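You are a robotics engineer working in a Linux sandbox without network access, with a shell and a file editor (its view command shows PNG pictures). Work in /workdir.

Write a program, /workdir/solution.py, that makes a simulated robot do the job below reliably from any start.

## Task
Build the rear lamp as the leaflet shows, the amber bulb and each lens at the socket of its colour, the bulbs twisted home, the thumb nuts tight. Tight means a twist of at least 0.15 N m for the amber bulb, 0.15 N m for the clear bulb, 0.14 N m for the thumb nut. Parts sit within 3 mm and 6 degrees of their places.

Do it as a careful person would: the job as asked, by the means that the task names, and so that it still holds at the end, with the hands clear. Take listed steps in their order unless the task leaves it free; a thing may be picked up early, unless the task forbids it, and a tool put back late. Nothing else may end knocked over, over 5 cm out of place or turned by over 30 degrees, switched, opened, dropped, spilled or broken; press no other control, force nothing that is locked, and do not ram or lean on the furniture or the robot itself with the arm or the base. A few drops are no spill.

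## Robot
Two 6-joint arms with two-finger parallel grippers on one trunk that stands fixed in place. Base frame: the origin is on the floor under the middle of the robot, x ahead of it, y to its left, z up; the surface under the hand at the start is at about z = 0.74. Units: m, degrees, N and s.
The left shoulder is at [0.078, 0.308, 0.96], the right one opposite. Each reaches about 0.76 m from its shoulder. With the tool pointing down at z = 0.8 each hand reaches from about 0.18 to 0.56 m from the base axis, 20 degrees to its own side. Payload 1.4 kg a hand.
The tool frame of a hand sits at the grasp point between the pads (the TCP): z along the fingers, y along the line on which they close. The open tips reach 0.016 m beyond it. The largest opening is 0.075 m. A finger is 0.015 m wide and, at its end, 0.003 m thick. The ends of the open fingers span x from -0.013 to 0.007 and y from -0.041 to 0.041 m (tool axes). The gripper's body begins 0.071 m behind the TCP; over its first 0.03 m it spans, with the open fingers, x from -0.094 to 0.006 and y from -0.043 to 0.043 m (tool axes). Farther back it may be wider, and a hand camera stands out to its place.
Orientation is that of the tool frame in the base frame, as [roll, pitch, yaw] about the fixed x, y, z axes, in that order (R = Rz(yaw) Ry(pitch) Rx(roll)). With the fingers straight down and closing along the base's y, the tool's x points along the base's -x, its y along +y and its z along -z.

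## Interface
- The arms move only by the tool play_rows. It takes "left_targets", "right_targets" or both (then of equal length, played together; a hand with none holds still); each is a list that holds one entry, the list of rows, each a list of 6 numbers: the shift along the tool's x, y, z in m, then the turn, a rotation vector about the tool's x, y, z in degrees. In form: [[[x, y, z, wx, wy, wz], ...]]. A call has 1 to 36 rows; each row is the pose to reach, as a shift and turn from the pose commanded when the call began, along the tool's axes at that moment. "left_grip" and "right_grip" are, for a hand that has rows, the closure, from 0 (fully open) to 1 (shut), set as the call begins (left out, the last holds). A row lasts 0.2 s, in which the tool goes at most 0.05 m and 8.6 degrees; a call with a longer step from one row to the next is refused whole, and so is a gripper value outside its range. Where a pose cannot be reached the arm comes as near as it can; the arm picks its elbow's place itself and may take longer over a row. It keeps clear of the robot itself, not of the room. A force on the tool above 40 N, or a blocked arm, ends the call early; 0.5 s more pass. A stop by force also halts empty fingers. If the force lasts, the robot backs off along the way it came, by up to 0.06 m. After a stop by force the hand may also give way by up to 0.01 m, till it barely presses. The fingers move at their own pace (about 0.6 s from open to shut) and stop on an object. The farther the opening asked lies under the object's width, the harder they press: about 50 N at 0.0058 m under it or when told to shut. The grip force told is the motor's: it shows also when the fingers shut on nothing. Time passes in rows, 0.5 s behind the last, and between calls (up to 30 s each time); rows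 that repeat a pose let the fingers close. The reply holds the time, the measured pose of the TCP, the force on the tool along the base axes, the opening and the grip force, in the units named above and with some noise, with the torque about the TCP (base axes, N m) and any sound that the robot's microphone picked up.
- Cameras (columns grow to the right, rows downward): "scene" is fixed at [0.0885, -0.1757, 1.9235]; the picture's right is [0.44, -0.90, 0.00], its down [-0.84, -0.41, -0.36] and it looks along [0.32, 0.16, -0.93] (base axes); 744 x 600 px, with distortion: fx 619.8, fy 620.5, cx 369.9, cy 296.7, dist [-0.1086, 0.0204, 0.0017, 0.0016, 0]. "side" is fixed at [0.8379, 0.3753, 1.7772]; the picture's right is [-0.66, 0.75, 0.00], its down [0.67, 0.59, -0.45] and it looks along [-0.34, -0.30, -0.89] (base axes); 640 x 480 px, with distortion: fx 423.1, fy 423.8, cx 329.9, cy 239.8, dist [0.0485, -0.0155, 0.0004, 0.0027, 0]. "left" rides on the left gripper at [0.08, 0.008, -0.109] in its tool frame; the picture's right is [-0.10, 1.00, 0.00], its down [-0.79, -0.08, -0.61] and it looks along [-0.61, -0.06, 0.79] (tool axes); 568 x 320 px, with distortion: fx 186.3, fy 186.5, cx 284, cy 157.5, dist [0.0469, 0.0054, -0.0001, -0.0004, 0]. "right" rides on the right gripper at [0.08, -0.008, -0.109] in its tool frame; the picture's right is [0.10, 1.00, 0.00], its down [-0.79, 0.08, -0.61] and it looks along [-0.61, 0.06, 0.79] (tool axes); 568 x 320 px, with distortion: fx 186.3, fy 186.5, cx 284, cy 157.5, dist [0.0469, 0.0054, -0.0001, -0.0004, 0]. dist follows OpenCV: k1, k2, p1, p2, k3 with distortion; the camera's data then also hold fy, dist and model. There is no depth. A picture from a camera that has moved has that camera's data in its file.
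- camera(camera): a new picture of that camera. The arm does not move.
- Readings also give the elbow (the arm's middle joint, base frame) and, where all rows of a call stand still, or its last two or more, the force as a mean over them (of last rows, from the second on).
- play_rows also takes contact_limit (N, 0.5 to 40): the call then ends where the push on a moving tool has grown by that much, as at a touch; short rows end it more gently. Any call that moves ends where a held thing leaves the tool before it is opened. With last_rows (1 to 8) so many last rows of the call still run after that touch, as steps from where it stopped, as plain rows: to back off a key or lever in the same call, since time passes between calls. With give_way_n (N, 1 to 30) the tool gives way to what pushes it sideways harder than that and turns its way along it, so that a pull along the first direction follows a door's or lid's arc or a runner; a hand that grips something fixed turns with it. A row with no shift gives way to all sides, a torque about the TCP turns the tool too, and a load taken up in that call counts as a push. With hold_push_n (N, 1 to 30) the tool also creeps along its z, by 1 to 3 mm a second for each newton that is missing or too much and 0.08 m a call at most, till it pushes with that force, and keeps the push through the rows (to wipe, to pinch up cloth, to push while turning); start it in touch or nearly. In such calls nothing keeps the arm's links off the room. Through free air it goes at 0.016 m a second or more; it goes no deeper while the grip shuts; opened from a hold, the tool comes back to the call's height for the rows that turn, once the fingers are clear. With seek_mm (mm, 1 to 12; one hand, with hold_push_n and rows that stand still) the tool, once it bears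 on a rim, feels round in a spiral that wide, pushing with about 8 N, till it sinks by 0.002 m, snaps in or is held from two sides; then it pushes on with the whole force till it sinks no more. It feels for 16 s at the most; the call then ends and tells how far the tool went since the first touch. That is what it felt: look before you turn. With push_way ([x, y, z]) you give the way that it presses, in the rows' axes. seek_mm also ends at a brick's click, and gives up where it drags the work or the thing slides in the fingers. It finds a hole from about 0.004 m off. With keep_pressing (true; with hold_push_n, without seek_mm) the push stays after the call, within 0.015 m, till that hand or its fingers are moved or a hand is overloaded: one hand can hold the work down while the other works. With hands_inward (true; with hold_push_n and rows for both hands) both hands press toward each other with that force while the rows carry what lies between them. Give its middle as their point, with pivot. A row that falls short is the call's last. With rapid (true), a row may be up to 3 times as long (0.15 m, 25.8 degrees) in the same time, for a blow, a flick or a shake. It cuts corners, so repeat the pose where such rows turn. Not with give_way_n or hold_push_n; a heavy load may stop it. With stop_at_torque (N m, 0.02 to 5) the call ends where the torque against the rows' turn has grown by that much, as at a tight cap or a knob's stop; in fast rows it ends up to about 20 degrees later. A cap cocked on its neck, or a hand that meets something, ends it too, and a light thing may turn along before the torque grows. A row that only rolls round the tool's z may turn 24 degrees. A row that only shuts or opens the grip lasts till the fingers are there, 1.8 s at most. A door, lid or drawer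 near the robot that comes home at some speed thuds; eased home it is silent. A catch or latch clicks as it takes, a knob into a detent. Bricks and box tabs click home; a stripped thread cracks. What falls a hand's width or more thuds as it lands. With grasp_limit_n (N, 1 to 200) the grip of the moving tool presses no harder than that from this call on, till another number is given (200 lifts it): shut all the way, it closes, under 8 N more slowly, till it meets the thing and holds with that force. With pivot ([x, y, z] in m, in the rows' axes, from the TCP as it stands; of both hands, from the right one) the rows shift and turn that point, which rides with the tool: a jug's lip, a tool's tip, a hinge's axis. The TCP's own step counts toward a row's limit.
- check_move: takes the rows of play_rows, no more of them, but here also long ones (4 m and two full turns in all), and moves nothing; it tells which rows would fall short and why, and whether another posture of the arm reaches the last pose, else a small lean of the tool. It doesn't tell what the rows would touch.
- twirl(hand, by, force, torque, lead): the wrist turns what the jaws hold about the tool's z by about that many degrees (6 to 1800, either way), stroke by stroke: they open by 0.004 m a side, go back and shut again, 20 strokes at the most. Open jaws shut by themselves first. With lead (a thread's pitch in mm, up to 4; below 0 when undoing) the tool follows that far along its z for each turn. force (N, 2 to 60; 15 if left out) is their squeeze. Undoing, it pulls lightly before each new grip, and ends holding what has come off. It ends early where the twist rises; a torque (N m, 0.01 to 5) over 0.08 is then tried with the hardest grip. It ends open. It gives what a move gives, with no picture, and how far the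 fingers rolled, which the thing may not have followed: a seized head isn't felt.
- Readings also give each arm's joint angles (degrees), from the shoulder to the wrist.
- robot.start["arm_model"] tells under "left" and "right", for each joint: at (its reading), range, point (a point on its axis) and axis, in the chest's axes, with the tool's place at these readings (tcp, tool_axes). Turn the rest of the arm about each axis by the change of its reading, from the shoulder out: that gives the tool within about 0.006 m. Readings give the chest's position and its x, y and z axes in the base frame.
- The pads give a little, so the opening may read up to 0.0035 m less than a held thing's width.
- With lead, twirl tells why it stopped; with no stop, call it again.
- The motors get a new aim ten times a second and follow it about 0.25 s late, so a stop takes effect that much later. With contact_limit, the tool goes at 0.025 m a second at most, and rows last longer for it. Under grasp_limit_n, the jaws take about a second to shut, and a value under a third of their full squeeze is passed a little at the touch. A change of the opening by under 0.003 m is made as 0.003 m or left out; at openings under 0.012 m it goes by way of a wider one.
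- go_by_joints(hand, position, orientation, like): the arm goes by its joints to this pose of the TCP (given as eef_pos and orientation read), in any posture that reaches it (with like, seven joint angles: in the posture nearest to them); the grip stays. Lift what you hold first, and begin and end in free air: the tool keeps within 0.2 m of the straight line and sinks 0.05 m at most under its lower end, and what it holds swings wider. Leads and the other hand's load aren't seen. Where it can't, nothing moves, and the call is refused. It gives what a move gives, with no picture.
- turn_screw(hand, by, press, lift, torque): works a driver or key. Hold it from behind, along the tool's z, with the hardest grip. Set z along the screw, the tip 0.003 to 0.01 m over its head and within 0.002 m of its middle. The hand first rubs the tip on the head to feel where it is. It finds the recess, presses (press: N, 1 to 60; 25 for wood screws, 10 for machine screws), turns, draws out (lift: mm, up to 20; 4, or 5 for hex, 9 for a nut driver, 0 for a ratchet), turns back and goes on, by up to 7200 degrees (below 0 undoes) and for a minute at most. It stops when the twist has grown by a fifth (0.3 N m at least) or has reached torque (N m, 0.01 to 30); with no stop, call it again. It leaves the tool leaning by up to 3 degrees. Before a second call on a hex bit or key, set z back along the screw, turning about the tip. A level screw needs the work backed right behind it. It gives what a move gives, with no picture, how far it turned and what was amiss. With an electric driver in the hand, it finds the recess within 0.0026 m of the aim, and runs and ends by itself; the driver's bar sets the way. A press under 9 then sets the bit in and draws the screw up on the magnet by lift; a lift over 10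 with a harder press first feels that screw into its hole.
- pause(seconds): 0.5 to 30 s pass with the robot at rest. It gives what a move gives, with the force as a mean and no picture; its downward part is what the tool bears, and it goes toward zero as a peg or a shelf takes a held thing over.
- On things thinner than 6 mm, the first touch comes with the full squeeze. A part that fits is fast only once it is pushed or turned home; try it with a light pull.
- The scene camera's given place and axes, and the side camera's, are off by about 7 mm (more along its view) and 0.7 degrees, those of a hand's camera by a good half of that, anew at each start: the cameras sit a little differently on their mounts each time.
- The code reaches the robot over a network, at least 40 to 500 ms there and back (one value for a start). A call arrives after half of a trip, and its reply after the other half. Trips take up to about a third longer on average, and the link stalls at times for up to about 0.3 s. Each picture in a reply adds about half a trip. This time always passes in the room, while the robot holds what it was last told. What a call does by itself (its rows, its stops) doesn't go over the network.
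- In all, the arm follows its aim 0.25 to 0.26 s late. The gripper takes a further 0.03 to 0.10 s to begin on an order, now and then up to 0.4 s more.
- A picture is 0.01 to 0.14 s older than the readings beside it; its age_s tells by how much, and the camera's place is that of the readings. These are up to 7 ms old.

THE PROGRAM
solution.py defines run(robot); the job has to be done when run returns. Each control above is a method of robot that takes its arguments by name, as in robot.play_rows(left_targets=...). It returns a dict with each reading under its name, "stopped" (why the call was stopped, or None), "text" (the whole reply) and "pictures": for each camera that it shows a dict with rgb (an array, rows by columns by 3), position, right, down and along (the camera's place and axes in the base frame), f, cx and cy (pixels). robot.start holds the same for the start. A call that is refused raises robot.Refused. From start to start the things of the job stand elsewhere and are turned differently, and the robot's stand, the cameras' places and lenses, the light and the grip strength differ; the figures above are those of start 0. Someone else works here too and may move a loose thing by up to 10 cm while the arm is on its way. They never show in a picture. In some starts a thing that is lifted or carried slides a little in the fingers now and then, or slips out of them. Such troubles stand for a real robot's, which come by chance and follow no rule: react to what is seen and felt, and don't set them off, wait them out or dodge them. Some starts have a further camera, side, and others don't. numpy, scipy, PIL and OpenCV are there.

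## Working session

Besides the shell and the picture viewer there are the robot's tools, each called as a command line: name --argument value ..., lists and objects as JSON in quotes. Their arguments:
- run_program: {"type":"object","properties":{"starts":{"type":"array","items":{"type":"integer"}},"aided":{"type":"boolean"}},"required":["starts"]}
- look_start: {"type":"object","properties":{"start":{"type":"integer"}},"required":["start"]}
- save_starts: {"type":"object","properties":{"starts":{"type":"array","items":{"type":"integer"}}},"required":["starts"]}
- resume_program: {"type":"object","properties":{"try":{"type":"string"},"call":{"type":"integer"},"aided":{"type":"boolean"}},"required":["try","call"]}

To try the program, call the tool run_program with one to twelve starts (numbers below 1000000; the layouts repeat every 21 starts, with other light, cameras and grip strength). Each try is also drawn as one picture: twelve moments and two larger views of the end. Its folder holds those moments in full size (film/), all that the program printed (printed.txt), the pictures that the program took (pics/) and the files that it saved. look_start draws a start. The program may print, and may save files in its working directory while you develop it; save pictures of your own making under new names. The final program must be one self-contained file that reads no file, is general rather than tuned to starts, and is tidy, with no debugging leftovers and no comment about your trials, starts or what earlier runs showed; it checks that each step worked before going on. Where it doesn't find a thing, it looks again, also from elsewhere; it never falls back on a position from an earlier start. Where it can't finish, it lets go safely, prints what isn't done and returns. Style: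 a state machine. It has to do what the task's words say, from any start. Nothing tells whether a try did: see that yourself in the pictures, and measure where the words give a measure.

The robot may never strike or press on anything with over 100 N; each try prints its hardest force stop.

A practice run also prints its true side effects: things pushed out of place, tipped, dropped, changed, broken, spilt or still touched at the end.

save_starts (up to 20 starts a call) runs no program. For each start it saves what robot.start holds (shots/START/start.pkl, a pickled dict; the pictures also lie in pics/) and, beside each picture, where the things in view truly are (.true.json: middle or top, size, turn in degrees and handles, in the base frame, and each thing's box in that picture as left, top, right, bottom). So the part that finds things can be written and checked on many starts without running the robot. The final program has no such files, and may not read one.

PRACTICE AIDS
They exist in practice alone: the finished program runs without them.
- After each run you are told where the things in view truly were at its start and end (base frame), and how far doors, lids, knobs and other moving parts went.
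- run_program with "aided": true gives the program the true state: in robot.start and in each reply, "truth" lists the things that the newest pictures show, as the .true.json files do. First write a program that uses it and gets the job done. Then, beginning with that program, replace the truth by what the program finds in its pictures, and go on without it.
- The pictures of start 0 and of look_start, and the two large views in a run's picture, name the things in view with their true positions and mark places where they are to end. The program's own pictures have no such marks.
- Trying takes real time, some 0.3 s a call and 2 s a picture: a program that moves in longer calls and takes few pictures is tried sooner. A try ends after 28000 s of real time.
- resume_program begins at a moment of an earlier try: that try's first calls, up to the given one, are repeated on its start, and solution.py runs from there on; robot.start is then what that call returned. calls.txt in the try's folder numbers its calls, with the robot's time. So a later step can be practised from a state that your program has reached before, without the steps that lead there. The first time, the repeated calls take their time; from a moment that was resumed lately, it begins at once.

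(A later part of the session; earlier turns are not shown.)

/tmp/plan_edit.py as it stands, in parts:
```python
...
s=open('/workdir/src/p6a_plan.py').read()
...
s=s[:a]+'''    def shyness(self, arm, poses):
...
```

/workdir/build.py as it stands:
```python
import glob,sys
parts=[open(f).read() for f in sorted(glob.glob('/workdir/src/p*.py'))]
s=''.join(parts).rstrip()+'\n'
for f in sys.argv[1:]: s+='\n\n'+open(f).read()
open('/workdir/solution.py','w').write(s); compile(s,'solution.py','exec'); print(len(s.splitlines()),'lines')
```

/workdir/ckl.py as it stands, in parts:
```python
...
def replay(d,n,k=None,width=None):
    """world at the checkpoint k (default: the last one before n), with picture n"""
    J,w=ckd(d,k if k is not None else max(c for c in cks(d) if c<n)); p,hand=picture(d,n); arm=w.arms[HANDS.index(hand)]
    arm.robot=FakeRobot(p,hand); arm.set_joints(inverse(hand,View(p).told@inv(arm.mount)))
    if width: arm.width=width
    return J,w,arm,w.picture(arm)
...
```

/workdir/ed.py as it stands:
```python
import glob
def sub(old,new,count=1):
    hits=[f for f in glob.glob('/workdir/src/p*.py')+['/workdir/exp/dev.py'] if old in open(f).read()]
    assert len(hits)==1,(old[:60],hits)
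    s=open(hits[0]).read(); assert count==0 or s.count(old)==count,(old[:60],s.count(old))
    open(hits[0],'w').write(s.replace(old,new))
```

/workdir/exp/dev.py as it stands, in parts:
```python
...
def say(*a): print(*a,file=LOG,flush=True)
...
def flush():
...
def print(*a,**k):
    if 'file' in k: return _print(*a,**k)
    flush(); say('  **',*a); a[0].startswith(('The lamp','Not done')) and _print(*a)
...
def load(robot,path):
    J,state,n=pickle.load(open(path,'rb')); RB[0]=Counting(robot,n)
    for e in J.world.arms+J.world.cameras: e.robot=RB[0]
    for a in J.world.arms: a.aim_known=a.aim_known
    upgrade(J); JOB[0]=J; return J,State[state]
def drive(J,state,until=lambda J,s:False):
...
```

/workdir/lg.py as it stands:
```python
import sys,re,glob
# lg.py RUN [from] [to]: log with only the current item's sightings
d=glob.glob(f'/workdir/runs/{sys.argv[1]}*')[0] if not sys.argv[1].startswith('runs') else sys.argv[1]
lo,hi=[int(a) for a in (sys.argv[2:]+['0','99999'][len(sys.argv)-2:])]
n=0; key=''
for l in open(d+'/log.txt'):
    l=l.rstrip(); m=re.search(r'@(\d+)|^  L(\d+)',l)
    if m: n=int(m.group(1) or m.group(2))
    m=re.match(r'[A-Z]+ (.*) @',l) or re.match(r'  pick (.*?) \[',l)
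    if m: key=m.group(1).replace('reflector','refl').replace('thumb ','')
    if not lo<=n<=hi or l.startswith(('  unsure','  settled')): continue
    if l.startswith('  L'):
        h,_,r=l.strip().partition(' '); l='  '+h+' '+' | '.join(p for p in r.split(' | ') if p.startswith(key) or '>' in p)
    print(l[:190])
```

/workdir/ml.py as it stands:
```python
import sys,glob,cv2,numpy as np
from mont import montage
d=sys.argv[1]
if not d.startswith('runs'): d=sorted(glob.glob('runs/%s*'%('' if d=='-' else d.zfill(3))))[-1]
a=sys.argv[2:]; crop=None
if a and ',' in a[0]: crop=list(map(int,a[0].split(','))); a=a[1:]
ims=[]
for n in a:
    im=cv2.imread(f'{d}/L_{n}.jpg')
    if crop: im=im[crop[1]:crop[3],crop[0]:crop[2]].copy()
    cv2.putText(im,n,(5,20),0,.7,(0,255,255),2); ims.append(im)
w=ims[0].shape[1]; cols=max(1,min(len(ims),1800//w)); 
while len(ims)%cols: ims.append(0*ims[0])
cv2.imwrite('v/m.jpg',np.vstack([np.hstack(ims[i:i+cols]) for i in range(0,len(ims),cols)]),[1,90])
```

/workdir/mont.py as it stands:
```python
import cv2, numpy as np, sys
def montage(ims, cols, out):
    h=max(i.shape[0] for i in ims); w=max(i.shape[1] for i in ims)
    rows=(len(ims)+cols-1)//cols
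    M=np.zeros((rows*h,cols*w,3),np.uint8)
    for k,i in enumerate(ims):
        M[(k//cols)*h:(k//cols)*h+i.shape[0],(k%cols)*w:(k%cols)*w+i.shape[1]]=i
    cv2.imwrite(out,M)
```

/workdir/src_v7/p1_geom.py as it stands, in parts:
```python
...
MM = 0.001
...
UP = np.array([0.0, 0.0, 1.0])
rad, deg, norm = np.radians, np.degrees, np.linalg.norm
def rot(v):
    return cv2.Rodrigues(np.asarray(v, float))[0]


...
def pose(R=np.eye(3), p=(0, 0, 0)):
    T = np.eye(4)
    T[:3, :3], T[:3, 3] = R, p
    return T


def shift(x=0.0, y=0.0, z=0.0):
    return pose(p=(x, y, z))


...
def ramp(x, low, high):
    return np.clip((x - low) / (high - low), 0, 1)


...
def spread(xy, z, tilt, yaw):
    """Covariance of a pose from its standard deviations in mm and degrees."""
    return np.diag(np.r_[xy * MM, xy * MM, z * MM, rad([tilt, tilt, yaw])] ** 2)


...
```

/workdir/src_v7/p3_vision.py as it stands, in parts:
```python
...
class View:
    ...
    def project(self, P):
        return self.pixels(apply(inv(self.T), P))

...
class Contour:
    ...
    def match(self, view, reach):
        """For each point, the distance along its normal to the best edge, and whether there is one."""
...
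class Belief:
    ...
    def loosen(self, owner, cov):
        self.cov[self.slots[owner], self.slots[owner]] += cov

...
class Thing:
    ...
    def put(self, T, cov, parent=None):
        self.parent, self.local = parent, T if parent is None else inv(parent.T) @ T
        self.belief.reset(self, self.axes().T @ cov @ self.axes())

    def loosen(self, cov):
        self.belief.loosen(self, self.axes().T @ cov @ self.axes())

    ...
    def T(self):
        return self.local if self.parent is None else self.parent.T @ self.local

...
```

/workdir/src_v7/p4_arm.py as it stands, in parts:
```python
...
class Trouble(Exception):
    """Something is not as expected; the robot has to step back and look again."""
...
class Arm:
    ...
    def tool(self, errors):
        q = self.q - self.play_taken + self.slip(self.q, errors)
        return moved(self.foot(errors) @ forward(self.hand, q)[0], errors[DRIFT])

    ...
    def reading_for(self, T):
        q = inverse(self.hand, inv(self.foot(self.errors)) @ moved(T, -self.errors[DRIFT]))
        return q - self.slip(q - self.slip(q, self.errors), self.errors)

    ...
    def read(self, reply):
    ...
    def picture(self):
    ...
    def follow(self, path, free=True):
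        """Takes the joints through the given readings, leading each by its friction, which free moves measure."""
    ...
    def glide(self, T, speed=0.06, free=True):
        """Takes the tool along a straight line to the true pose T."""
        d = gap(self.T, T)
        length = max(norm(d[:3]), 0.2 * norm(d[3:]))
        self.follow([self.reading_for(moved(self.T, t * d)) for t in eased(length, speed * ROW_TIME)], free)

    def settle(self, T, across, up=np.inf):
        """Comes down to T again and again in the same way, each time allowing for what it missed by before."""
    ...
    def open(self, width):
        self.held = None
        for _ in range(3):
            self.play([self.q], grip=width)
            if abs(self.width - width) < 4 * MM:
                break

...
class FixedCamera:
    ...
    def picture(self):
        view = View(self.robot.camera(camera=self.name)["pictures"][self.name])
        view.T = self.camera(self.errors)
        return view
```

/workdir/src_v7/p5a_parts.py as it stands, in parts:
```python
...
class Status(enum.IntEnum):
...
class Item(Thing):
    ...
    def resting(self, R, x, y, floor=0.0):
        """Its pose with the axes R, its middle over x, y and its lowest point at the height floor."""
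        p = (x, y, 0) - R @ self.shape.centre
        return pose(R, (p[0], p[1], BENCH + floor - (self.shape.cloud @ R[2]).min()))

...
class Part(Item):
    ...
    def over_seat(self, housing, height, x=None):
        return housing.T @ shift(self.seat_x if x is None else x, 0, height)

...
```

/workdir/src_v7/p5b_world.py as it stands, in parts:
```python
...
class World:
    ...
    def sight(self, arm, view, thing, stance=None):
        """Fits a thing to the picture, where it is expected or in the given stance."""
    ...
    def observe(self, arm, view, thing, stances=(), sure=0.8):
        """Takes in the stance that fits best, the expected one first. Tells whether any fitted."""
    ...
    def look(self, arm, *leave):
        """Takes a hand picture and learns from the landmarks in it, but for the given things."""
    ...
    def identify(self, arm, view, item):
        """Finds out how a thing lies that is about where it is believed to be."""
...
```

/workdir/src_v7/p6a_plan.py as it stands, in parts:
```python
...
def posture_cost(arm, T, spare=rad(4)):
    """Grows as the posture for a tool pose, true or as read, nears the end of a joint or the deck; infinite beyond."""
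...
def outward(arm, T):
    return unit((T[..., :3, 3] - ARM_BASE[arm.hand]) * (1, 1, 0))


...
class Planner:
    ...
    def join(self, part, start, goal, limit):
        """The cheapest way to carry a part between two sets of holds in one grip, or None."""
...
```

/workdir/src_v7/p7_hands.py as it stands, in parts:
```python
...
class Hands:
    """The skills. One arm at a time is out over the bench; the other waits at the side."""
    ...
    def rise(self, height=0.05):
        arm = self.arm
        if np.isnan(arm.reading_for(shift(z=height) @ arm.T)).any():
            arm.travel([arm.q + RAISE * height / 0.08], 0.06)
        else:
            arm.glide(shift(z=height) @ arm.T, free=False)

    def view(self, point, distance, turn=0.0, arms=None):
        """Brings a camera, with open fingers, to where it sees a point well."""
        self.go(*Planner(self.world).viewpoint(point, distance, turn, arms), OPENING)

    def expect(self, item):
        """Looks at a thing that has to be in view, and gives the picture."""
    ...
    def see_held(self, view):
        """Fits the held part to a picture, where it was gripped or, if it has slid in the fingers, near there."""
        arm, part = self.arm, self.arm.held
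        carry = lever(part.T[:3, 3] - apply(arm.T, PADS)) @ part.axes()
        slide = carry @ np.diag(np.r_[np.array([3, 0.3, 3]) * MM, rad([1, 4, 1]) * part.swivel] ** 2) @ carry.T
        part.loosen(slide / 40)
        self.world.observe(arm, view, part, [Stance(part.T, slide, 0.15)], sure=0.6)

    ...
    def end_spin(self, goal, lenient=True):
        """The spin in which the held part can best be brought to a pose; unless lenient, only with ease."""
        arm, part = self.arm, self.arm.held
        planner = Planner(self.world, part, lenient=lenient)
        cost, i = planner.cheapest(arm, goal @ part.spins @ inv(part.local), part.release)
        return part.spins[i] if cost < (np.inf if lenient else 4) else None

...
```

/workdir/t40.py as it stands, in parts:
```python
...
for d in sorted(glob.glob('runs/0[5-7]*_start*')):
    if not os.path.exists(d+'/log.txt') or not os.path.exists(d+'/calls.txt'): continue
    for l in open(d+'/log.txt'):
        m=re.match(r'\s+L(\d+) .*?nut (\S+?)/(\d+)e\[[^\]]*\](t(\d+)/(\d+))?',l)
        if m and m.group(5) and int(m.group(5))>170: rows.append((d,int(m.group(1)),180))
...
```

View /workdir/v/m.jpg

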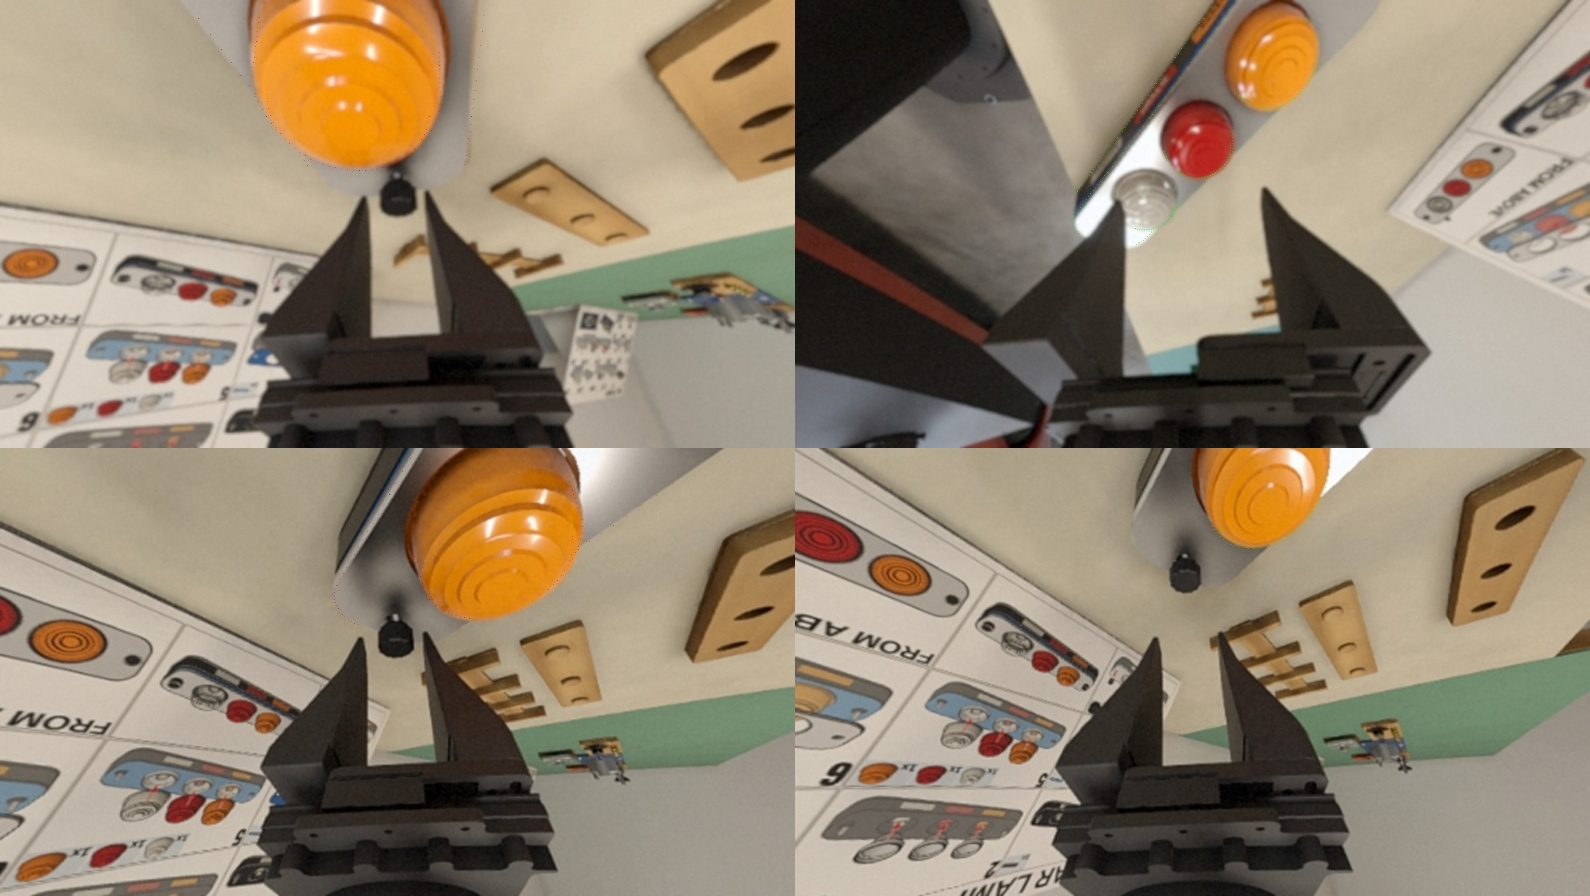

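```bash
cd /workdir && cat > t41.py <<'EOF'
from ckl import *
for d in sorted(glob.glob('runs/074_start*')):
    L=open(d+'/log.txt').read().split('\n'); cur=None; k=0; o=[]
    for l in L:
        m=re.match(r'(\w+) (.*) @(\d+)',l)
        if m:
            if o: print(d[-7:],cur,' '.join(o))
            o=[]; cur=int(m.group(3)) if m.group(1)=='TURN' and 'nut' in m.group(2) and k<3 else None; turned=0; k+=cur is not None
        m=re.search(r'turned (\d+)',l)
        if m: turned=int(m.group(1))
        m=re.match(r'\s+L(\d+) ',l)
        if m and cur and len(o)<7:
            n=int(m.group(1)); J,w,arm,view=replay(d,n,cur,0.032); nut=J.item
            nut.put(nut.over_seat(w.housing,nut.seat-min(turned/360,6)*MM),nut.in_seat,w.housing); w.housing.loosen(spread(2,.02,.02,1))
            h=w.sight(arm,view,w.housing); s=w.sight(arm,view,nut)
            u=(view.project(s.T[None,:3,3])-view.project((h.T@nut.local)[None,:3,3]))[0]
            o.append(f'h{h.fit:.2f} n{s.fit:.2f}/{s.length:.0f}({u[0]:.0f},{u[1]:.0f}) |')
    if o: print(d[-7:],cur,' '.join(o))
EOF
python3 t41.py
```

```text
start23 545 h0.83 n0.82/36(0,1) | h0.88 n0.47/53(-2,-4) | h0.89 n0.24/49(4,-5) | h0.90 n0.26/46(6,-5) | h0.84 n0.20/39(6,-3) |
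start23 705 h0.84 n0.53/37(0,-1) | h0.73 n0.35/42(1,-1) | h0.56 n0.39/45(3,-2) | h0.58 n0.32/51(2,-2) | h0.58 n0.26/52(2,-2) |
start27 557 h0.63 n0.95/36(-0,0) | h0.72 n0.42/49(-1,-0) | h0.72 n0.35/41(-3,-3) | h0.74 n0.20/45(3,-2) | h0.75 n0.36/48(-2,-1) |
start27 720 h0.68 n0.93/49(4,-1) | h0.42 n0.88/56(5,-3) |
start27 729 h0.60 n0.93/48(4,-2) | h0.44 n0.86/47(5,-1) |
start30 578 h0.82 n0.86/38(0,1) | h0.69 n0.55/52(-1,0) | h0.80 n0.59/49(1,2) | h0.77 n0.33/44(-6,-3) | h0.82 n0.70/51(0,1) |
start30 728 h0.78 n0.47/36(1,-0) | h0.64 n0.47/44(1,-0) | h0.63 n0.37/53(2,-1) | h0.60 n0.41/53(2,8) | h0.59 n0.35/48(2,-0) |
start34 649 h0.80 n0.74/36(0,-0) | h0.83 n0.16/39(6,-5) | h0.74 n0.20/39(10,-4) | h0.73 n0.13/39(9,-2) | h0.73 n0.16/40(9,-5) |
start34 800 h0.61 n0.91/47(2,-1) | h0.49 n0.84/55(0,-1) |
start34 810 h0.57 n0.92/46(2,-1) | h0.52 n0.84/55(-0,-1) |
start41 580 h0.83 n0.72/38(1,1) | h0.75 n0.56/52(0,-0) | h0.75 n0.47/52(1,-0) | h0.79 n0.26/41(6,-3) | h0.76 n0.35/52(-3,-2) |
start41 730 h0.67 n0.70/42(2,-2) | h0.58 n0.59/41(2,-0) | h0.60 n0.41/55(3,-2) | h0.56 n0.38/54(3,-1) | h0.47 n0.44/54(2,-1) |
start57 506 h0.70 n0.80/37(-0,1) | h0.55 n0.50/42(1,2) | h0.64 n0.38/49(-2,-1) | h0.59 n0.35/41(4,-0) | h0.61 n0.17/46(4,-2) |
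start57 658 h0.79 n0.44/37(1,-1) | h0.78 n0.35/41(2,-1) | h0.77 n0.31/51(2,-1) | h0.78 n0.32/50(2,-0) | h0.75 n0.28/51(2,-1) |
```

```bash
cd /workdir && grep -n "\*\*" runs/074_start41/log.txt runs/074_start34/log.txt runs/074_start30/log.txt | cut -c1-110 | head -8; python3 lg.py runs/074_start41 112 235 | cut -c1-150 | head -64
```

```text
runs/074_start41/log.txt:85:  ** fetch: there is no way to put the reflector down
runs/074_start41/log.txt:89:  ** recover: there is no way to put the reflector down
runs/074_start41/log.txt:164:  ** fetch: there is no way to bring the clear bulb to its seat
runs/074_start41/log.txt:413:  ** The lamp is built.
runs/074_start34/log.txt:86:  ** fit: the reflector does not go in
runs/074_start34/log.txt:107:  ** fit: the reflector does not go in
runs/074_start34/log.txt:423:  ** turn: the housing is not where it was
runs/074_start34/log.txt:432:  ** turn: the housing is not where it was
  L113 refl 0.69/158e[-3,-4,1]t1/1
  L115 refl 0.68/158e[-3,-4,1]t1/0
  release reflector off [ 0.2 -0.3  2.8] tilt 0.4 F [-1.3 -0.9  6.3]
CHECK reflector @122 t283
  seated 0.81 d0.8 [-0.3 -0.2  0.4] t1
  astray 0.81 d1.0 [-0.5 -0.   0.4] t1
  L127 refl 0.81~0.81/238e[-2,-4,1]
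FETCH reflector @127 t289
  pick reflector [712.4   9.1 755.9] right cost 14.0 lean 60 pitch 60 -> [582. -86. 740.]
  L132 refl 0.63~0.64/202e[-2,-4,0]
  L134 refl 0.66~0.63/121e[-3,-4,0]
  shut 49.7 51.9 z40
  L139 refl 0.60/72e[-3,-5,1]t0/4
  ** fetch: there is no way to put the reflector down
RECOVER reflector @139 t314
  shut 49.7 51.7 z83
  L142 refl 0.65/72e[-4,-6,0]t1/6
  ** recover: there is no way to put the reflector down
RECOVER reflector @142 t318
  shut 49.7 51.9 z126
  L145 refl 0.77/59e[-3,-5,-3]t2/3
  L147 refl 0.62/64e[-3,-8,-1]t1/1
  release reflector off [0.  0.  1.5] tilt 0.1 F [-0.8  0.   1.4]
  L151 refl 0.65~0.66/209e[-2,-8,0]
SURVEY reflector @151 t331
FETCH reflector @151 t331
  pick reflector [624.2  62.9 756.4] left cost 6.6 lean 35 pitch 35 -> [460.1  24.6 751.3]
  L156 refl 0.57~0.58/229e[-1,-7,0]
  L158 refl 0.62~0.63/215e[-2,-7,0]
  shut 52.9 51.8 z38
  L165 refl 0.51~0.47/164e[-3,-10,2]t1/1
FIT reflector @165 t370
  L167 refl 0.56~0.55/164e[-4,-7,0]
  L169 refl 0.54~0.59/165e[-4,-6,1]t1/1
  release reflector off [-1.3 -0.4  1.3] tilt 0.2 F [-0.3  0.4  3.1]
CHECK reflector @176 t393
  seated 0.88 d0.9 [-0.5  0.4  0.4] t0
  astray 0.89 d1.2 [-0.8  0.2  0.8] t0
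  L181 refl 0.88~0.89/188e[-3,-7,1]
FETCH amber bulb @181 t398
  pick clear bulb [510.6 416.9 751.2] left cost 4.0 lean 42 pitch 40 -> [462.8 -51.  756.3]
  L184 clear bulb 0.56~0.56/94e[-2,-7,0]t82/83
  L186 clear bulb 0.61~0.63/91e[-2,-7,0]t82/83
  shut 23.9 30.4 z19
  L192 clear bulb 0.70/61e[-3,-7,-1]t82/81
FIT clear bulb @192 t420
  L195 clear bulb 0.58~0.50/61e[-2,-5,-3]t1/1
  L197 clear bulb 0.75/60e[-2,-5,-2]t1/1
  stir [3.7 0.  4.9] [-0.6  2.4  2.9]
  release clear bulb off [ 0.6  1.5 -1.2] tilt 0.6 F [0.4 0.4 3.4]
TURN clear bulb @208 t457
  turn clear bulb right 8 142 -68
  L213 
  L215 
  shut 23.9 52.1 z61
  torque 5 10 5 9 18 22 23 47 w 23.9 turned 94
FETCH amber bulb @227 t496
  pick amber bulb [425.3 229.5 751.2] left cost 5.2 lean 10 pitch 80 -> [489.4 496.6 747.7]
  L232 amber bulb 0.89/58e[-2,-7,0]t82/82
  L234 amber bulb 0.89/68e[-2,-7,0]t82/83
  shut 24.2 30.6 z22
```

```bash
cd /workdir && sed -n 160,182p runs/074_start41/log.txt | cut -c1-150; echo; sed -n 66,135p runs/074_start34/log.txt | grep -v "unsure" | cut -c1-130
```

```text
  L273 housing 0.69~0.69/463e[-1,-6,0]
  shut 24.2 51.7 z57
  torque 5 6 6 11 19 21 22 41 w 24.2 turned 94
FETCH clear bulb @285 t613
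  ** fetch: there is no way to bring the clear bulb to its seat
RECOVER clear bulb @285 t613
SURVEY clear bulb @287 t617
INSPECT housing @287 t617
  L292 housing 0.82~0.82/423e[-2,-7,0]
INSPECT clear bulb @292 t631
  L294 clear bulb? 0.04>0.20/61e[264,55,-26]t0/82
  L296 clear bulb? 0.01>0.22/69e[264,55,-26]t0/82
  L298 bezel 0.96/143e[-2,-7,0] | clear bulb? 0.01>0.14/61e[264,55,-26]t0/82
SURVEY clear bulb @298 t645
  survey scene [ 382. -618.  576.] leaflet  | reflector block  | bulb block  | clear bulb e[-4,-9,0]t82/82
INSPECT clear bulb @300 t654
  L304 housing 0.93/146e[-2,-6,0] | clear bulb 0.81~0.79/77e[-2,-6,0]t82/82
HAUL clear bulb @304 t662
FETCH clear bulb @304 t662
  pick clear bulb [407.7 142.7 751.2] left cost 4.0 lean 32 pitch 50 -> [606.6  22.  747.7]
  L307 housing 0.74/157e[-2,-6,0] | clear bulb 0.72~0.70/93e[-3,-6,0]t82/82
  L309 housing 0.77/115e[-2,-6,0] | clear bulb 0.72~0.52/91e[-3,-6,0]t82/82
  settled [0.6 0.6 0.5] 2

  astray 0.69 d3.6 [-1.6  0.5  2.1] t3
  L111 seal 0.99/235e[3,0,0] | red lens 0.90/51e[4,-1,0] | refl 0.70/126e[3,0,0] | housing 0.89/296e[4,1,0] | refl 0.67~0.69/237e[
FETCH reflector @111 t224
  pick reflector [480.  399.1 764.1] left cost 1.7 lean 0 pitch 0 -> [363.6 119.5 751.7]
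  L114 seal 1.00/215e[3,0,0] | refl 0.78~0.79/263e[3,0,0]
  L116 seal 0.97/215e[3,0,0] | refl 0.77~0.77/280e[3,0,0]
  settled [-0.2  0.3  1.1] 0
  shut 52.1 54.3 z47
  L121 refl 0.63/221e[4,0,2]t0/2
FIT reflector @121 t251
  L123 housing 0.80/294e[4,1,0] | refl 0.64/220e[3,2,1]t2/0
  L125 housing 0.84/305e[4,1,0] | refl 0.65/222e[4,0,0]t2/1
  settled [0.5 0.2 0.1] 1
  L131 housing 0.82/307e[3,1,0] | refl 0.66/224e[3,0,-1]t2/0
  settled [ 0.4  0.7 -0.3] 2
  L138 housing 0.80/312e[3,1,0] | refl 0.68/225e[3,1,0]t2/0
  settled [ 0.2 -0.3 -0.7] 2
  ** fit: the reflector does not go in
RECOVER reflector @143 t293
  shut 52.1 54.6 z86
  L146 refl 0.62/216e[4,0,0]t5/6
FIT reflector @146 t296
  L148 red lens 0.89/107e[4,0,0] | housing 0.84~0.84/275e[4,1,0] | refl 0.65/225e[4,1,0]t2/1
  L150 red lens 0.86/123e[4,0,0] | housing 0.90/276e[4,1,0] | refl 0.65/227e[3,1,0]t3/0
  settled [ 0.7  0.6 -0.8] 3
  L158 red lens 0.85/123e[4,0,0] | housing 0.91/272e[3,0,0] | refl 0.69/209e[2,0,1]t4/2
  settled [ 0.4  0.7 -0.3] 1
  L164 red lens 0.87/123e[4,0,0] | housing 0.91/270e[3,0,0] | refl 0.70/211e[2,0,0]t3/1
  settled [ 1.1  0.4 -0.2] 1
  L170 red lens 0.86/119e[4,-1,0] | housing 0.89/257e[2,1,0] | refl 0.73/211e[3,1,1]t3/0
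  settled [-0.6 -0.2 -0.7] 1
  L176 red lens 0.86/122e[4,-1,0] | housing 0.90/263e[3,1,0] | refl 0.78/211e[3,0,0]t3/0
  settled [-0.3 -0.2 -0.1] 0
  ** fit: the reflector does not go in
RECOVER reflector @179 t358
  shut 51.2 48.9 z86
  L182 refl 0.80/208e[4,1,0]t6/7
  L184 bezel 0.92/79e[2,-2,0] | red lens 0.76/206e[4,-1,0] | clear lens 0.88/54e[3,-1,0] | nut? 0.15/20e[3,0,0] | refl 0.85/203e[3
  release reflector off [0.  0.  0.8] tilt 0.3 F [ 2.  -3.2  5.5]
  L188 bezel 0.84/90e[3,-1,0] | red lens 0.74/199e[5,0,0] | clear lens 0.75/43e[4,0,0] | nut 1.00/32e[4,0,0] | refl 0.78~0.78/255e
SURVEY reflector @188 t374
INSPECT housing @188 t374
  L191 red lens 0.87/167e[5,0,0] | housing 0.89~0.89/309e[3,1,0]
FETCH reflector @191 t382
  pick reflector [372.8 -53.2 756.2] left cost 1.8 lean 5 pitch 5 -> [504.7 164.  750.9]
  L194 red lens 0.91/101e[5,0,0] | refl? 0.45/228e[4,0,0] | nut 1.00/34e[4,0,0] | refl 0.64~0.63/268e[4,1,0]
  L196 red lens 0.82/91e[5,0,0] | refl 0.65/126e[4,0,0] | nut 1.00/37e[4,0,0] | refl 0.73~0.70/274e[4,1,0]
  settled [-0.1 -1.2  0.3] 0
  shut 52.8 53.5 z39
  L201 refl 0.67/216e[5,1,3]
FIT reflector @201 t401
  L203 seal 0.99/369e[4,0,0] | red lens 0.82/175e[5,0,0] | refl 0.77/177e[4,0,0] | housing 0.77~0.76/273e[4,1,0] | refl 0.75/219e[
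  L205 seal 0.99/333e[4,0,0] | red lens 0.89/126e[5,0,0] | refl 0.69/172e[4,0,0] | housing 0.81/289e[4,1,0] | refl 0.72/219e[5,1,0
  settled [ 0.2 -0.9 -0.3] 1
  L211 seal 0.96/340e[4,0,0] | red lens 0.85/126e[5,0,0] | refl 0.63/164e[4,0,0] | housing 0.83/289e[4,1,0] | refl 0.76/219e[5,0,-
  settled [-0.   0.5 -2.8] 1
  release reflector off [ 0.5 -1.   0.5] tilt 0.2 F [-0.4  1.4  3.2]
CHECK reflector @218 t435
  seated 0.91 d0.9 [-0.3 -0.5 -0.1] t0
  astray 0.91 d1.0 [-0.1 -0.7 -0.3] t1
```

```bash
cd /workdir && awk '$1>=124 && $1<=143 || $1>=205 && $1<=217' runs/074_start34/trace.txt | cut -c1-170; python3 ml.py runs/074_start34 380,100,760,400 125 131 138 150 205 211
```

```text
124 l glide fit tcp [363.6 119.1  79.3] inH [-74.5   0.1  40.7] lag  w 52.1 54.0 [-0.4 -0.1  2.2] -0.05
126 l glide hook_in tcp [355.9 125.3  72.3] inH [-75.8   3.8  33.7] lag  w 52.1 53.3 [ 5.2 -2.1 -1.3] -0.05
127 l settle hook_in tcp [356.5 123.9  72.2] inH [-75.7   2.1  33.6] lag  w 52.1 53.8 [ 0.9 -0.3  2.6] -0.07
128 l hook_in fit tcp [356.9 122.8  63.7] inH [-76.    1.6  25. ] lag  w 52.1 53.5 [-5.   3.9  4. ] -0.05
129 l glide rise tcp [357.7 122.8  84.9] inH [-75.2   1.3  46.2] lag  w 52.1 54.1 [ 0.4  0.4 -2.7] -0.04
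130 l glide fit tcp [364.3 117.9  78.3] inH [-73.8  -1.5  39.3] lag  w 52.1 54.0 [-5.   2.9  1.4] 0.03
132 l glide hook_in tcp [357.1 122.4  73.2] inH [-73.9   0.4  34.4] lag  w 52.1 53.7 [ 4.6 -1.  -1.8] -0.04
133 l settle hook_in tcp [357.  121.8  71.9] inH [-74.3  -0.4  33.2] lag  w 52.1 54.1 [0.2 1.3 1.3] -0.1
134 l settle hook_in tcp [356.2 122.2  72. ] inH [-75.    0.4  33.2] lag  w 52.1 53.1 [-0.5  0.5  3.1] -0.04
135 l hook_in fit tcp [356.9 122.1  64. ] inH [-74.6   0.8  25.1] lag  w 52.1 53.9 [-4.9  3.4  4.6] -0.04
136 l glide rise tcp [357.6 121.5  84.9] inH [-74.2  -0.   46. ] lag  w 52.1 53.5 [ 1.1 -0.1 -2.2] 0.01
137 l glide fit tcp [363.7 116.9  79.6] inH [-73.   -2.5  40.4] lag  w 52.1 54.1 [-4.4  2.9  0. ] 0.07
139 l glide hook_in tcp [353.2 124.4  72.2] inH [-77.6   3.4  33.1] lag  w 52.1 53.8 [ 3.4 -2.9 -2. ] 0.03
140 l settle hook_in tcp [353.  124.1  71.7] inH [-78.    3.   32.6] lag  w 52.1 53.8 [-0.4  0.5  1.5] -0.04
141 l settle hook_in tcp [353.8 125.6  71.8] inH [-76.9   4.3  32.8] lag  w 52.1 53.4 [0.5 0.6 2.6] -0.04
142 l hook_in fit tcp [355.4 126.1  64.8] inH [-75.6   5.1  25.6] lag  w 52.1 53.7 [-4.7  3.1  5.1] -0.07
143 l glide rise tcp [355.1 126.   86.2] inH [-75.9   5.1  47. ] lag  w 52.1 53.4 [ 0.2  0.4 -3.2] -0.04
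206 l glide hook_in tcp [497.8 165.4  70.7] inH [70.2  1.2 33.1] lag  w 52.8 53.8 [ 6.5 -2.  -1.7] 0.07
207 l settle hook_in tcp [498.7 165.5  70.7] inH [71.3  0.8 33.2] lag  w 52.8 53.9 [0.2 0.7 2.4] -0.07
208 l hook_in fit tcp [499.  165.4  64.5] inH [70.9  0.9 26.8] lag  w 52.8 54.1 [-7.8  2.3  3.6] -0.04
209 l glide rise tcp [498.9 165.3  85.3] inH [70.5  1.  47.6] lag  w 52.8 54.2 [-0.2  0.  -3.3] -0.03
210 l glide fit tcp [506.3 164.1  76.6] inH [73.2  0.5 38.8] lag  w 52.8 53.3 [-7.4  1.7 -0.2] 0.03
212 l glide hook_in tcp [500.5 165.4  70.6] inH [73.   0.7 33. ] lag  w 52.8 53.9 [ 7.  -1.1 -1.4] -0.05
213 l settle hook_in tcp [500.2 164.6  68.4] inH [72.5 -0.3 30.7] lag  w 52.8 54.6 [-2.3  1.2  1.2] -0.05
214 l hook_in fit tcp [502.7 165.   56. ] inH [74.5  0.  18.3] lag  w 52.8 53.9 [-6.4  3.   0.8] -0.06
215 l glide hook_in tcp [507.4 163.3  54. ] inH [74.3 -0.2 16.1] lag  w 52.8 54.5 [-7.5  1.8  1.5] -0.02
216 l glide fit tcp [507.7 162.7  46.4] inH [74.5 -1.   8.5] lag  w 52.8 54.0 [-0.4  1.4  3.2] -0.03
217 l open let_go tcp [507.5 162.7  46.4] inH [75.1 -1.2 46.3] lag  w 62.8 0.0 [-4.3  1.3  0.8] 0.02
```

```bash
cd /workdir && python3 - <<'EOF'
from ed import sub
sub('''        """Looks at a thing that has to be in view, and gives the picture."""
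        item.loosen(spread(0.4, 0.02, 0.02, 0.15))
        view = self.world.look(self.arm, item)
        if not self.world.identify(self.arm, view, item):
            item.status = Status.SPOTTED
            raise Trouble(f"the {item.name} is not where it was")
        return view
''','''        """Looks at a thing that has to be in view, if need be also from higher up, and gives the picture."""
        for _ in range(2):
            item.loosen(spread(0.4, 0.02, 0.02, 0.15))
            view = self.world.look(self.arm, item)
            if self.world.identify(self.arm, view, item):
                return view
            self.rise()
        item.status = Status.SPOTTED
        raise Trouble(f"the {item.name} is not where it was")
''')
sub('''            if stroke % 3 == 0:
                self.expect(housing)
''','''            if stroke % 3 == 0:
                self.world.observe(arm, self.world.look(arm, housing), housing)
''')
sub('''        """Puts the held part down: a plate on its rest, any other at a free spot clear of the housing."""
        part, housing = self.arm.held, self.world.housing
        if isinstance(part, Plate):
            goals = [self.world.rests[part].T @ shift(0, y * MM, part.raised) for y in (0, 20, -20)]
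''','''        """Puts the held part down: a plate on its rest, any other at a free spot clear of the housing, at a pinch
        just as it hangs."""
        part, housing, as_held = self.arm.held, self.world.housing, []
        if isinstance(part, Plate):
            goals = [self.world.rests[part].T @ shift(0, y * MM, part.raised) for y in (0, 20, -20)]
''')
sub('''        options = (T for lenient in (False, True) for T in goals if self.end_spin(T, lenient) is not None)
''','''            as_held = [part.resting(part.T[:3, :3], x, y) for _, (x, y) in spots]
        options = (T for lenient in (False, True) for T in goals + as_held * lenient
                   if self.end_spin(T, lenient) is not None)
''')
EOF
python3 - <<'EOF'
import glob,re,collections
C=collections.defaultdict(list)
for d in sorted(glob.glob('/workdir/runs/069_*')+glob.glob('/workdir/runs/070_*')+glob.glob('/workdir/runs/074_*')):
    n=0;cur=None
    for l in open(d+'/log.txt'):
        m=re.match(r'FIT (.*) @',l)
        if m: cur=m.group(1).split()[-1]
        if l.startswith('  unsure'): n+=1
        if l.startswith('  release') and n: C[cur].append(n); n=0
for k,v in C.items(): print(k,sorted(collections.Counter(v).items()))
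EOF
cat > exp/y.py <<'EOF'
def variant(self,part,tool,v):
    arm, mouth = self.arm, (tool(part.mouth) @ part.local)[:3, 3]
    out = outward(arm, tool(part.mouth)); side=np.cross(out,UP)
    def tilted(tilt, beyond, over, aside=0):
        turn = pose(rot(side * rad(tilt)), mouth + (out * beyond + UP * over+side*aside) * MM)
        return turn @ pose(p=-mouth) @ tool(part.mouth)
    def state(): d=(part.T[:3,3]-mouth)*1e3; return np.array([d@out,d@side,d[2]])
    tilt=9
    arm.glide(tilted(tilt, -3, 7), 0.03)
    arm.settle(tilted(tilt, -3, 7), 1.2 * MM)
    if v=='A':
        path = [(-3, over) for over in (5, 2, -1, -3)] + [(-3 + 8 * t, -4 - 2 * t) for t in np.linspace(0, 1, 7)]
        arm.follow([arm.reading_for(tilted(tilt, *point)) for point in path], free=False); s=[state()]
    else:
        arm.follow([arm.reading_for(tilted(tilt, -3, over)) for over in (5,2,-1,-3,-4)], free=False); s=[state()]
        level=s[0][2]-2
        t=np.linspace(0,1,17)
        path=[(-3+12*a,level-2*a*a,(4 if v=='B' else 0)*np.sin(4*np.pi*a)) for a in t]
        arm.follow([arm.reading_for(tilted(tilt, *point)) for point in path], free=False); s.append(state())
    if part.T[2, 3] < mouth[2] - 1.5 * MM:
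        arm.glide(tilted(0, 0, -10), 0.025, free=False); s.append(state())
    return part.T[2, 3] < mouth[2] - 4 * MM,s
def experiment(self,part,tool):
    arm,w=self.arm,self.world; housing=w.housing
    for off in [(0,0),(0,2),(0,-2),(2,0),(-2,0),(-1.5,1.5),(1.5,-1.5)]:
      for v in 'ABC':
        out=outward(arm,tool(0)); o=shift(*(out*off[0]+np.cross(out,UP)*off[1])*MM)
        arm.glide(o@tool(part.hover),0.04); view=w.look(arm,housing); w.observe(arm,view,housing); self.see_held(view); housing.loosen(spread(1.5,.02,.02,.7))
        r,s=variant(self,part,lambda h:o@tool(h),v)
        say('EXP',off,v,r,*s)
        arm.glide(shift(z=tool(part.hover+0.008)[2,3]-arm.T[2,3])@arm.T,0.04,free=False)
    raise SystemExit
def run(robot):
    J,state=load(robot,CK); Hands.hook_in=experiment
    try: drive(J,state)
    except SystemExit: flush()
CK='/workdir/runs/074_start34/ck_121.pkl'
EOF
python3 build.py exp/dev.py exp/y.py
```

```text
reflector [(1, 36), (2, 4), (3, 8), (4, 3), (5, 1), (8, 1)]
bulb [(1, 47), (7, 1)]
seal [(1, 15)]
lens [(1, 42), (2, 2), (3, 1)]
bezel [(1, 15)]
nut [(1, 27), (2, 4), (3, 1), (5, 1)]
2894 lines
```

resume_program --try "runs/074_start34" --call 121 --aided true

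```text
start 34: the program ran to its end; ended at 506 s after 134 calls; force stops 0; side effects: lamp bowl is still touched; picture: runs/075_start34/film.png
truly, at the start (base frame, m): lamp housing middle [0.513, 0.175, 0.764], turned -179.0 degrees; reflector bowl middle [0.477, 0.399, 0.764], turned 70.0 degrees; amber lens middle [0.426, -0.369, 0.759], turned -73.0 degrees; reflector bowl middle [0.388, 0.558, 0.756], turned 80.0 degrees; red lens middle [0.459, -0.042, 0.759], turned -63.0 degrees; reflector bowl middle [0.542, 0.06, 0.756], turned -5.0 degrees; clear lens middle [0.46, -0.227, 0.759], turned -86.0 degrees; blue seal middle [0.592, 0.439, 0.758], turned -91.0 degrees; chrome bezel middle [0.665, -0.278, 0.76], turned -111.0 degrees; amber bulb middle [0.29, 0.346, 0.749], turned 123.0 degrees; clear bulb middle [0.309, 0.237, 0.751], turned -95.0 degrees; clear bulb middle [0.32, 0.434, 0.751], turned -65.0 degrees; thumb nut middle [0.365, -0.116, 0.747], turned 112.0 degrees; thumb nut middle [0.395, -0.286, 0.747], turned 179.0 degrees; bulb block middle [0.383, 0.376, 0.748], turned -90.0 degrees; reflector block middle [0.5, 0.443, 0.747], turned -91.0 degrees
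truly, at the end (base frame, m): lamp housing middle [0.433, 0.134, 0.764], turned -162.0 degrees; reflector bowl middle [0.36, 0.12, 0.806], turned 13.0 degrees; amber lens middle [0.426, -0.369, 0.759], turned -73.0 degrees; reflector bowl middle [0.432, 0.14, 0.764], turned 19.0 degrees; red lens middle [0.459, -0.042, 0.759], turned -63.0 degrees; reflector bowl middle [0.542, 0.06, 0.756], turned -5.0 degrees; clear lens middle [0.46, -0.227, 0.759], turned -86.0 degrees; blue seal middle [0.592, 0.439, 0.758], turned -91.0 degrees; chrome bezel middle [0.665, -0.278, 0.76], turned -111.0 degrees; amber bulb middle [0.29, 0.346, 0.749], turned 123.0 degrees; clear bulb middle [0.309, 0.237, 0.751], turned -95.0 degrees; clear bulb middle [0.32, 0.434, 0.751], turned -65.0 degrees; thumb nut middle [0.365, -0.116, 0.747], turned 112.0 degrees; thumb nut middle [0.395, -0.286, 0.747], turned 179.0 degrees; bulb block middle [0.383, 0.376, 0.748], turned -90.0 degrees; reflector block middle [0.5, 0.443, 0.747], turned -91.0 degrees
```

```bash
cd /workdir && grep "EXP\|\*\*\|Error" runs/075_start34/log.txt | cut -c1-200
```

```text
EXP (0, 0) A False [-2.8 -0.1 -1.2]
EXP (0, 0) B False [-4.1 -0.5 -1.4] [-2.8  1.3 -1.1]
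EXP (0, 0) C False [-4.4 -0.1 -1.3] [-3.6 -0.2 -1.1]
EXP (0, 2) A False [-4.3 -0.8 -1.4]
EXP (0, 2) B False [-4.3  0.1 -1.3] [-2.9  1.5 -1.3]
EXP (0, 2) C False [-4.2 -0.5 -1.4] [-3.2 -0.  -1.4]
EXP (0, -2) A False [-1.9 -0.4  1.2]
EXP (0, -2) B False [-3.9  0.3 -0.7] [-1.6 -0.3 -0.6]
EXP (0, -2) C False [-3.4  0.2  0. ] [-2.4  0.3 -0. ]
EXP (2, 0) A False [-4.6 -0.5 -0.9]
EXP (2, 0) B True [-2.9  0.5 -1.5] [ 0.9  1.4 -6.9] [-0.3  1.6 -9.5]
EXP (2, 0) C False [-4.3 -0.8 -1.4] [-3.2 -0.9 -1.2]
EXP (-2, 0) A False [-3.   0.  -1.2]
EXP (-2, 0) B False [-3.3 -0.2 -1.2] [-1.7  1.3 -1.3]
EXP (-2, 0) C False [-2.5 -0.1 -1.2] [-1.7 -0.  -1.2]
EXP (-1.5, 1.5) A False [-3.5 -0.  -1.5] [-3.3 -0.2  0. ]
EXP (-1.5, 1.5) B False [-2.5  0.7 -1.3] [-0.3  0.5 -1.1]
EXP (-1.5, 1.5) C False [-3.6  0.6 -1.1] [-2.5 -0.2 -1.1]
EXP (1.5, -1.5) A False [-2.8  0.2 -1.2]
EXP (1.5, -1.5) B True [-3.3  0.2 -1.1] [ 1.6  0.6 -5.8] [ 0.4  0.9 -9.7]
EXP (1.5, -1.5) C False [-2.7  0.2 -1.4] [-2.2  0.  -1. ]
```

```bash
cd /workdir && python3 - <<'EOF'
s=open('exp/y.py').read()
a=s.index("    if v=='A':"); b=s.index("    if part.T[2, 3] < mouth[2] - 1.5")
s=s[:a]+'''    arm.follow([arm.reading_for(tilted(tilt, -3, over)) for over in (5,2,-1,-3,-4)], free=False); s=[state()]
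    h=s[0][2]; t=np.linspace(0,1,21)
    if v=='D': path=[(-3+9*min(a*1.5,1),h+1-6*max(a-.5,0)*2,0) for a in t]
    if v=='E': path=[(-3+9*min(a*1.5,1),h-1+2.5*np.cos(5*np.pi*a)-2*a,0) for a in t]
    if v=='F': path=[(-3+10*min(a*1.5,1),h-5*max(a-.4,0)/.6,4*np.sin(4*np.pi*a)) for a in t]
    arm.follow([arm.reading_for(tilted(tilt, *point)) for point in path], free=False); s.append(state())
'''+s[b:]
s=s.replace("for v in 'ABC'","for v in 'DEF'").replace("s.append(state())\n    return","s.append(state())\n    return")
open('exp/y.py','w').write(s)
EOF
python3 build.py exp/dev.py exp/y.py
```

```text
2891 lines
```

resume_program --try "runs/074_start34" --call 121 --aided true

```text
start 34: the program ran to its end; ended at 578 s after 158 calls; force stops 0; side effects: lamp bowl is still touched; picture: runs/076_start34/film.png
truly, at the start (base frame, m): lamp housing middle [0.513, 0.175, 0.764], turned -179.0 degrees; reflector bowl middle [0.477, 0.399, 0.764], turned 70.0 degrees; amber lens middle [0.426, -0.369, 0.759], turned -73.0 degrees; reflector bowl middle [0.388, 0.558, 0.756], turned 80.0 degrees; red lens middle [0.459, -0.042, 0.759], turned -63.0 degrees; reflector bowl middle [0.542, 0.06, 0.756], turned -5.0 degrees; clear lens middle [0.46, -0.227, 0.759], turned -86.0 degrees; blue seal middle [0.592, 0.439, 0.758], turned -91.0 degrees; chrome bezel middle [0.665, -0.278, 0.76], turned -111.0 degrees; amber bulb middle [0.29, 0.346, 0.749], turned 123.0 degrees; clear bulb middle [0.309, 0.237, 0.751], turned -95.0 degrees; clear bulb middle [0.32, 0.434, 0.751], turned -65.0 degrees; thumb nut middle [0.365, -0.116, 0.747], turned 112.0 degrees; thumb nut middle [0.395, -0.286, 0.747], turned 179.0 degrees; bulb block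 middle [0.383, 0.376, 0.748], turned -90.0 degrees; reflector block middle [0.5, 0.443, 0.747], turned -91.0 degrees
truly, at the end (base frame, m): lamp housing middle [0.433, 0.134, 0.764], turned -162.0 degrees; reflector bowl middle [0.362, 0.118, 0.805], turned 15.0 degrees; amber lens middle [0.426, -0.369, 0.759], turned -73.0 degrees; reflector bowl middle [0.432, 0.14, 0.764], turned 19.0 degrees; red lens middle [0.459, -0.042, 0.759], turned -63.0 degrees; reflector bowl middle [0.542, 0.06, 0.756], turned -5.0 degrees; clear lens middle [0.46, -0.227, 0.759], turned -86.0 degrees; blue seal middle [0.592, 0.439, 0.758], turned -91.0 degrees; chrome bezel middle [0.665, -0.278, 0.76], turned -111.0 degrees; amber bulb middle [0.29, 0.346, 0.749], turned 123.0 degrees; clear bulb middle [0.309, 0.237, 0.751], turned -95.0 degrees; clear bulb middle [0.32, 0.434, 0.751], turned -65.0 degrees; thumb nut middle [0.365, -0.116, 0.747], turned 112.0 degrees; thumb nut middle [0.395, -0.286, 0.747], turned 179.0 degrees; bulb block middle [0.383, 0.376, 0.748], turned -90.0 degrees; reflector block middle [0.5, 0.443, 0.747], turned -91.0 degrees
```

```bash
cd /workdir && grep "EXP\|\*\*\|Error" runs/076_start34/log.txt | cut -c1-200
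```

```text
EXP (0, 0) D True [-3.5 -1.  -0.8] [ 2.7 -0.2 -6.1] [  0.9  -0.1 -10. ]
EXP (0, 0) E True [-3.1 -0.7 -1.3] [ -0.1  -0.6 -10.4] [ 0.2 -0.1 -9.2]
EXP (0, 0) F True [-3.7 -0.6 -1.2] [ 1.8  0.6 -7.1] [-0.3  0.9 -9.7]
EXP (0, 2) D False [-3.6 -0.4 -1.1] [2.9 0.  0.2]
EXP (0, 2) E True [-3.6 -0.7 -1.4] [  1.2  -2.6 -10.1] [ 0.8 -1.7 -9.3]
EXP (0, 2) F True [-4.8  0.  -1.3] [ 2.2  0.  -8.1] [ -0.    0.5 -10.3]
EXP (0, -2) D False [-4.2 -0.2 -0.9] [ 2.9  0.2 -0.2]
EXP (0, -2) E False [-4.1  0.2 -1.4] [ 2.4 -0.2 -1.1]
EXP (0, -2) F True [-3.5  0.2 -1.1] [ 3.2  1.1 -7.1] [  1.2   0.4 -10.1]
EXP (2, 0) D True [-1.3 -0.1 -3.1] [ 0.6  0.2 -8.2] [-1.   0.1 -8.9]
EXP (2, 0) E True [-3.6  0.1 -1.8] [ 0.8 -0.1 -7.7] [-0.6  0.2 -9.4]
EXP (2, 0) F True [-4.1 -0.4 -1.8] [ 1.2 -0.3 -7.5] [-0.4 -0.2 -8.7]
EXP (-2, 0) D True [-3.7 -1.1 -1.5] [ 3.2 -0.2 -8.2] [ 1.9  0.4 -8.6]
EXP (-2, 0) E True [-3.6  0.5 -1.5] [ 4.3  0.5 -7.5] [ 1.5 -0.1 -9.1]
EXP (-2, 0) F True [-3.9 -0.8 -1.5] [ 4.4  0.3 -7.1] [ 1.1  0.3 -9.4]
EXP (-1.5, 1.5) D True [-4.4 -0.8 -1.6] [ 3.3 -0.7 -7.9] [  0.8  -0.7 -10.1]
EXP (-1.5, 1.5) E True [-4.2 -0.6 -1.7] [ 3.4 -0.6 -9.1] [  1.   -0.6 -10.7]
EXP (-1.5, 1.5) F False [-4.2  0.3 -1.7] [ 0.5 -0.7 -2.3] [ 0.2 -0.4 -0.7]
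EXP (1.5, -1.5) D True [-3.6  0.5 -1.5] [ 1.2  0.7 -6.9] [-0.4  1.1 -9.6]
EXP (1.5, -1.5) E True [-3.  -0.1 -1.7] [ 1.4 -0.1 -7.5] [-0.6  0.9 -8.9]
EXP (1.5, -1.5) F True [-4.8  1.1 -1.4] [ 1.   1.6 -9. ] [ -0.9   0.7 -10.1]
```

```bash
cd /workdir && grep -n "def ramp" -A3 src/p1_geom.py && python3 - <<'EOF'
from ed import sub
sub('''        """A reflector fits its socket closely: it is set down tilted and a little short, slid outward until
        the low edge of its hole meets the socket, and then set straight."""
        arm, mouth = self.arm, (tool(part.mouth) @ part.local)[:3, 3]
        out = outward(arm, tool(part.mouth))

        def tilted(tilt, beyond, over):
            turn = pose(rot(np.cross(out, UP) * rad(tilt)), mouth + (out * beyond + UP * over) * MM)
            return turn @ pose(p=-mouth) @ tool(part.mouth)
''','''        """A reflector fits its socket closely: it is set down tilted and a little short, wiggled outward with
        hardly any pressure until the low edge of its hole meets the socket, and then set straight."""
        arm, mouth = self.arm, (tool(part.mouth) @ part.local)[:3, 3]
        out = outward(arm, tool(part.mouth))
        side = np.cross(out, UP)

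        def tilted(tilt, beyond, over, aside=0):
            turn = pose(rot(side * rad(tilt)), mouth + (out * beyond + UP * over + side * aside) * MM)
            return turn @ pose(p=-mouth) @ tool(part.mouth)
''')
sub('''        path = [(-3, over) for over in (5, 2, -1, -3)] + [(-3 + 8 * t, -4 - 2 * t) for t in np.linspace(0, 1, 7)]
        arm.follow([arm.reading_for(tilted(tilt, *point)) for point in path], free=False)
''','''        arm.follow([arm.reading_for(tilted(tilt, -3, over)) for over in (5, 2, -1, -3, -4)], free=False)
        level, t = (part.T[2, 3] - mouth[2]) / MM + 0.3, np.linspace(0, 1, 21)
        path = zip(10 * ramp(t, 0, 0.67) - 3, level - 5.3 * ramp(t, 0.4, 1), 4 * np.sin(4 * np.pi * t))
        arm.follow([arm.reading_for(tilted(tilt, *point)) for point in path], free=False)
''')
sub('''posture_cost(arm, tilted(t, 0, 0), 0) < np.inf''','''posture_cost(arm, tilted(t, 7, 0), 0) < np.inf''')
EOF
python3 build.py exp/dev.py && rm -rf src_v7 && cp -r src src_v7
```

```text
103:def ramp(x, low, high):
104-    return np.clip((x - low) / (high - low), 0, 1)
105-
106-
2858 lines
```

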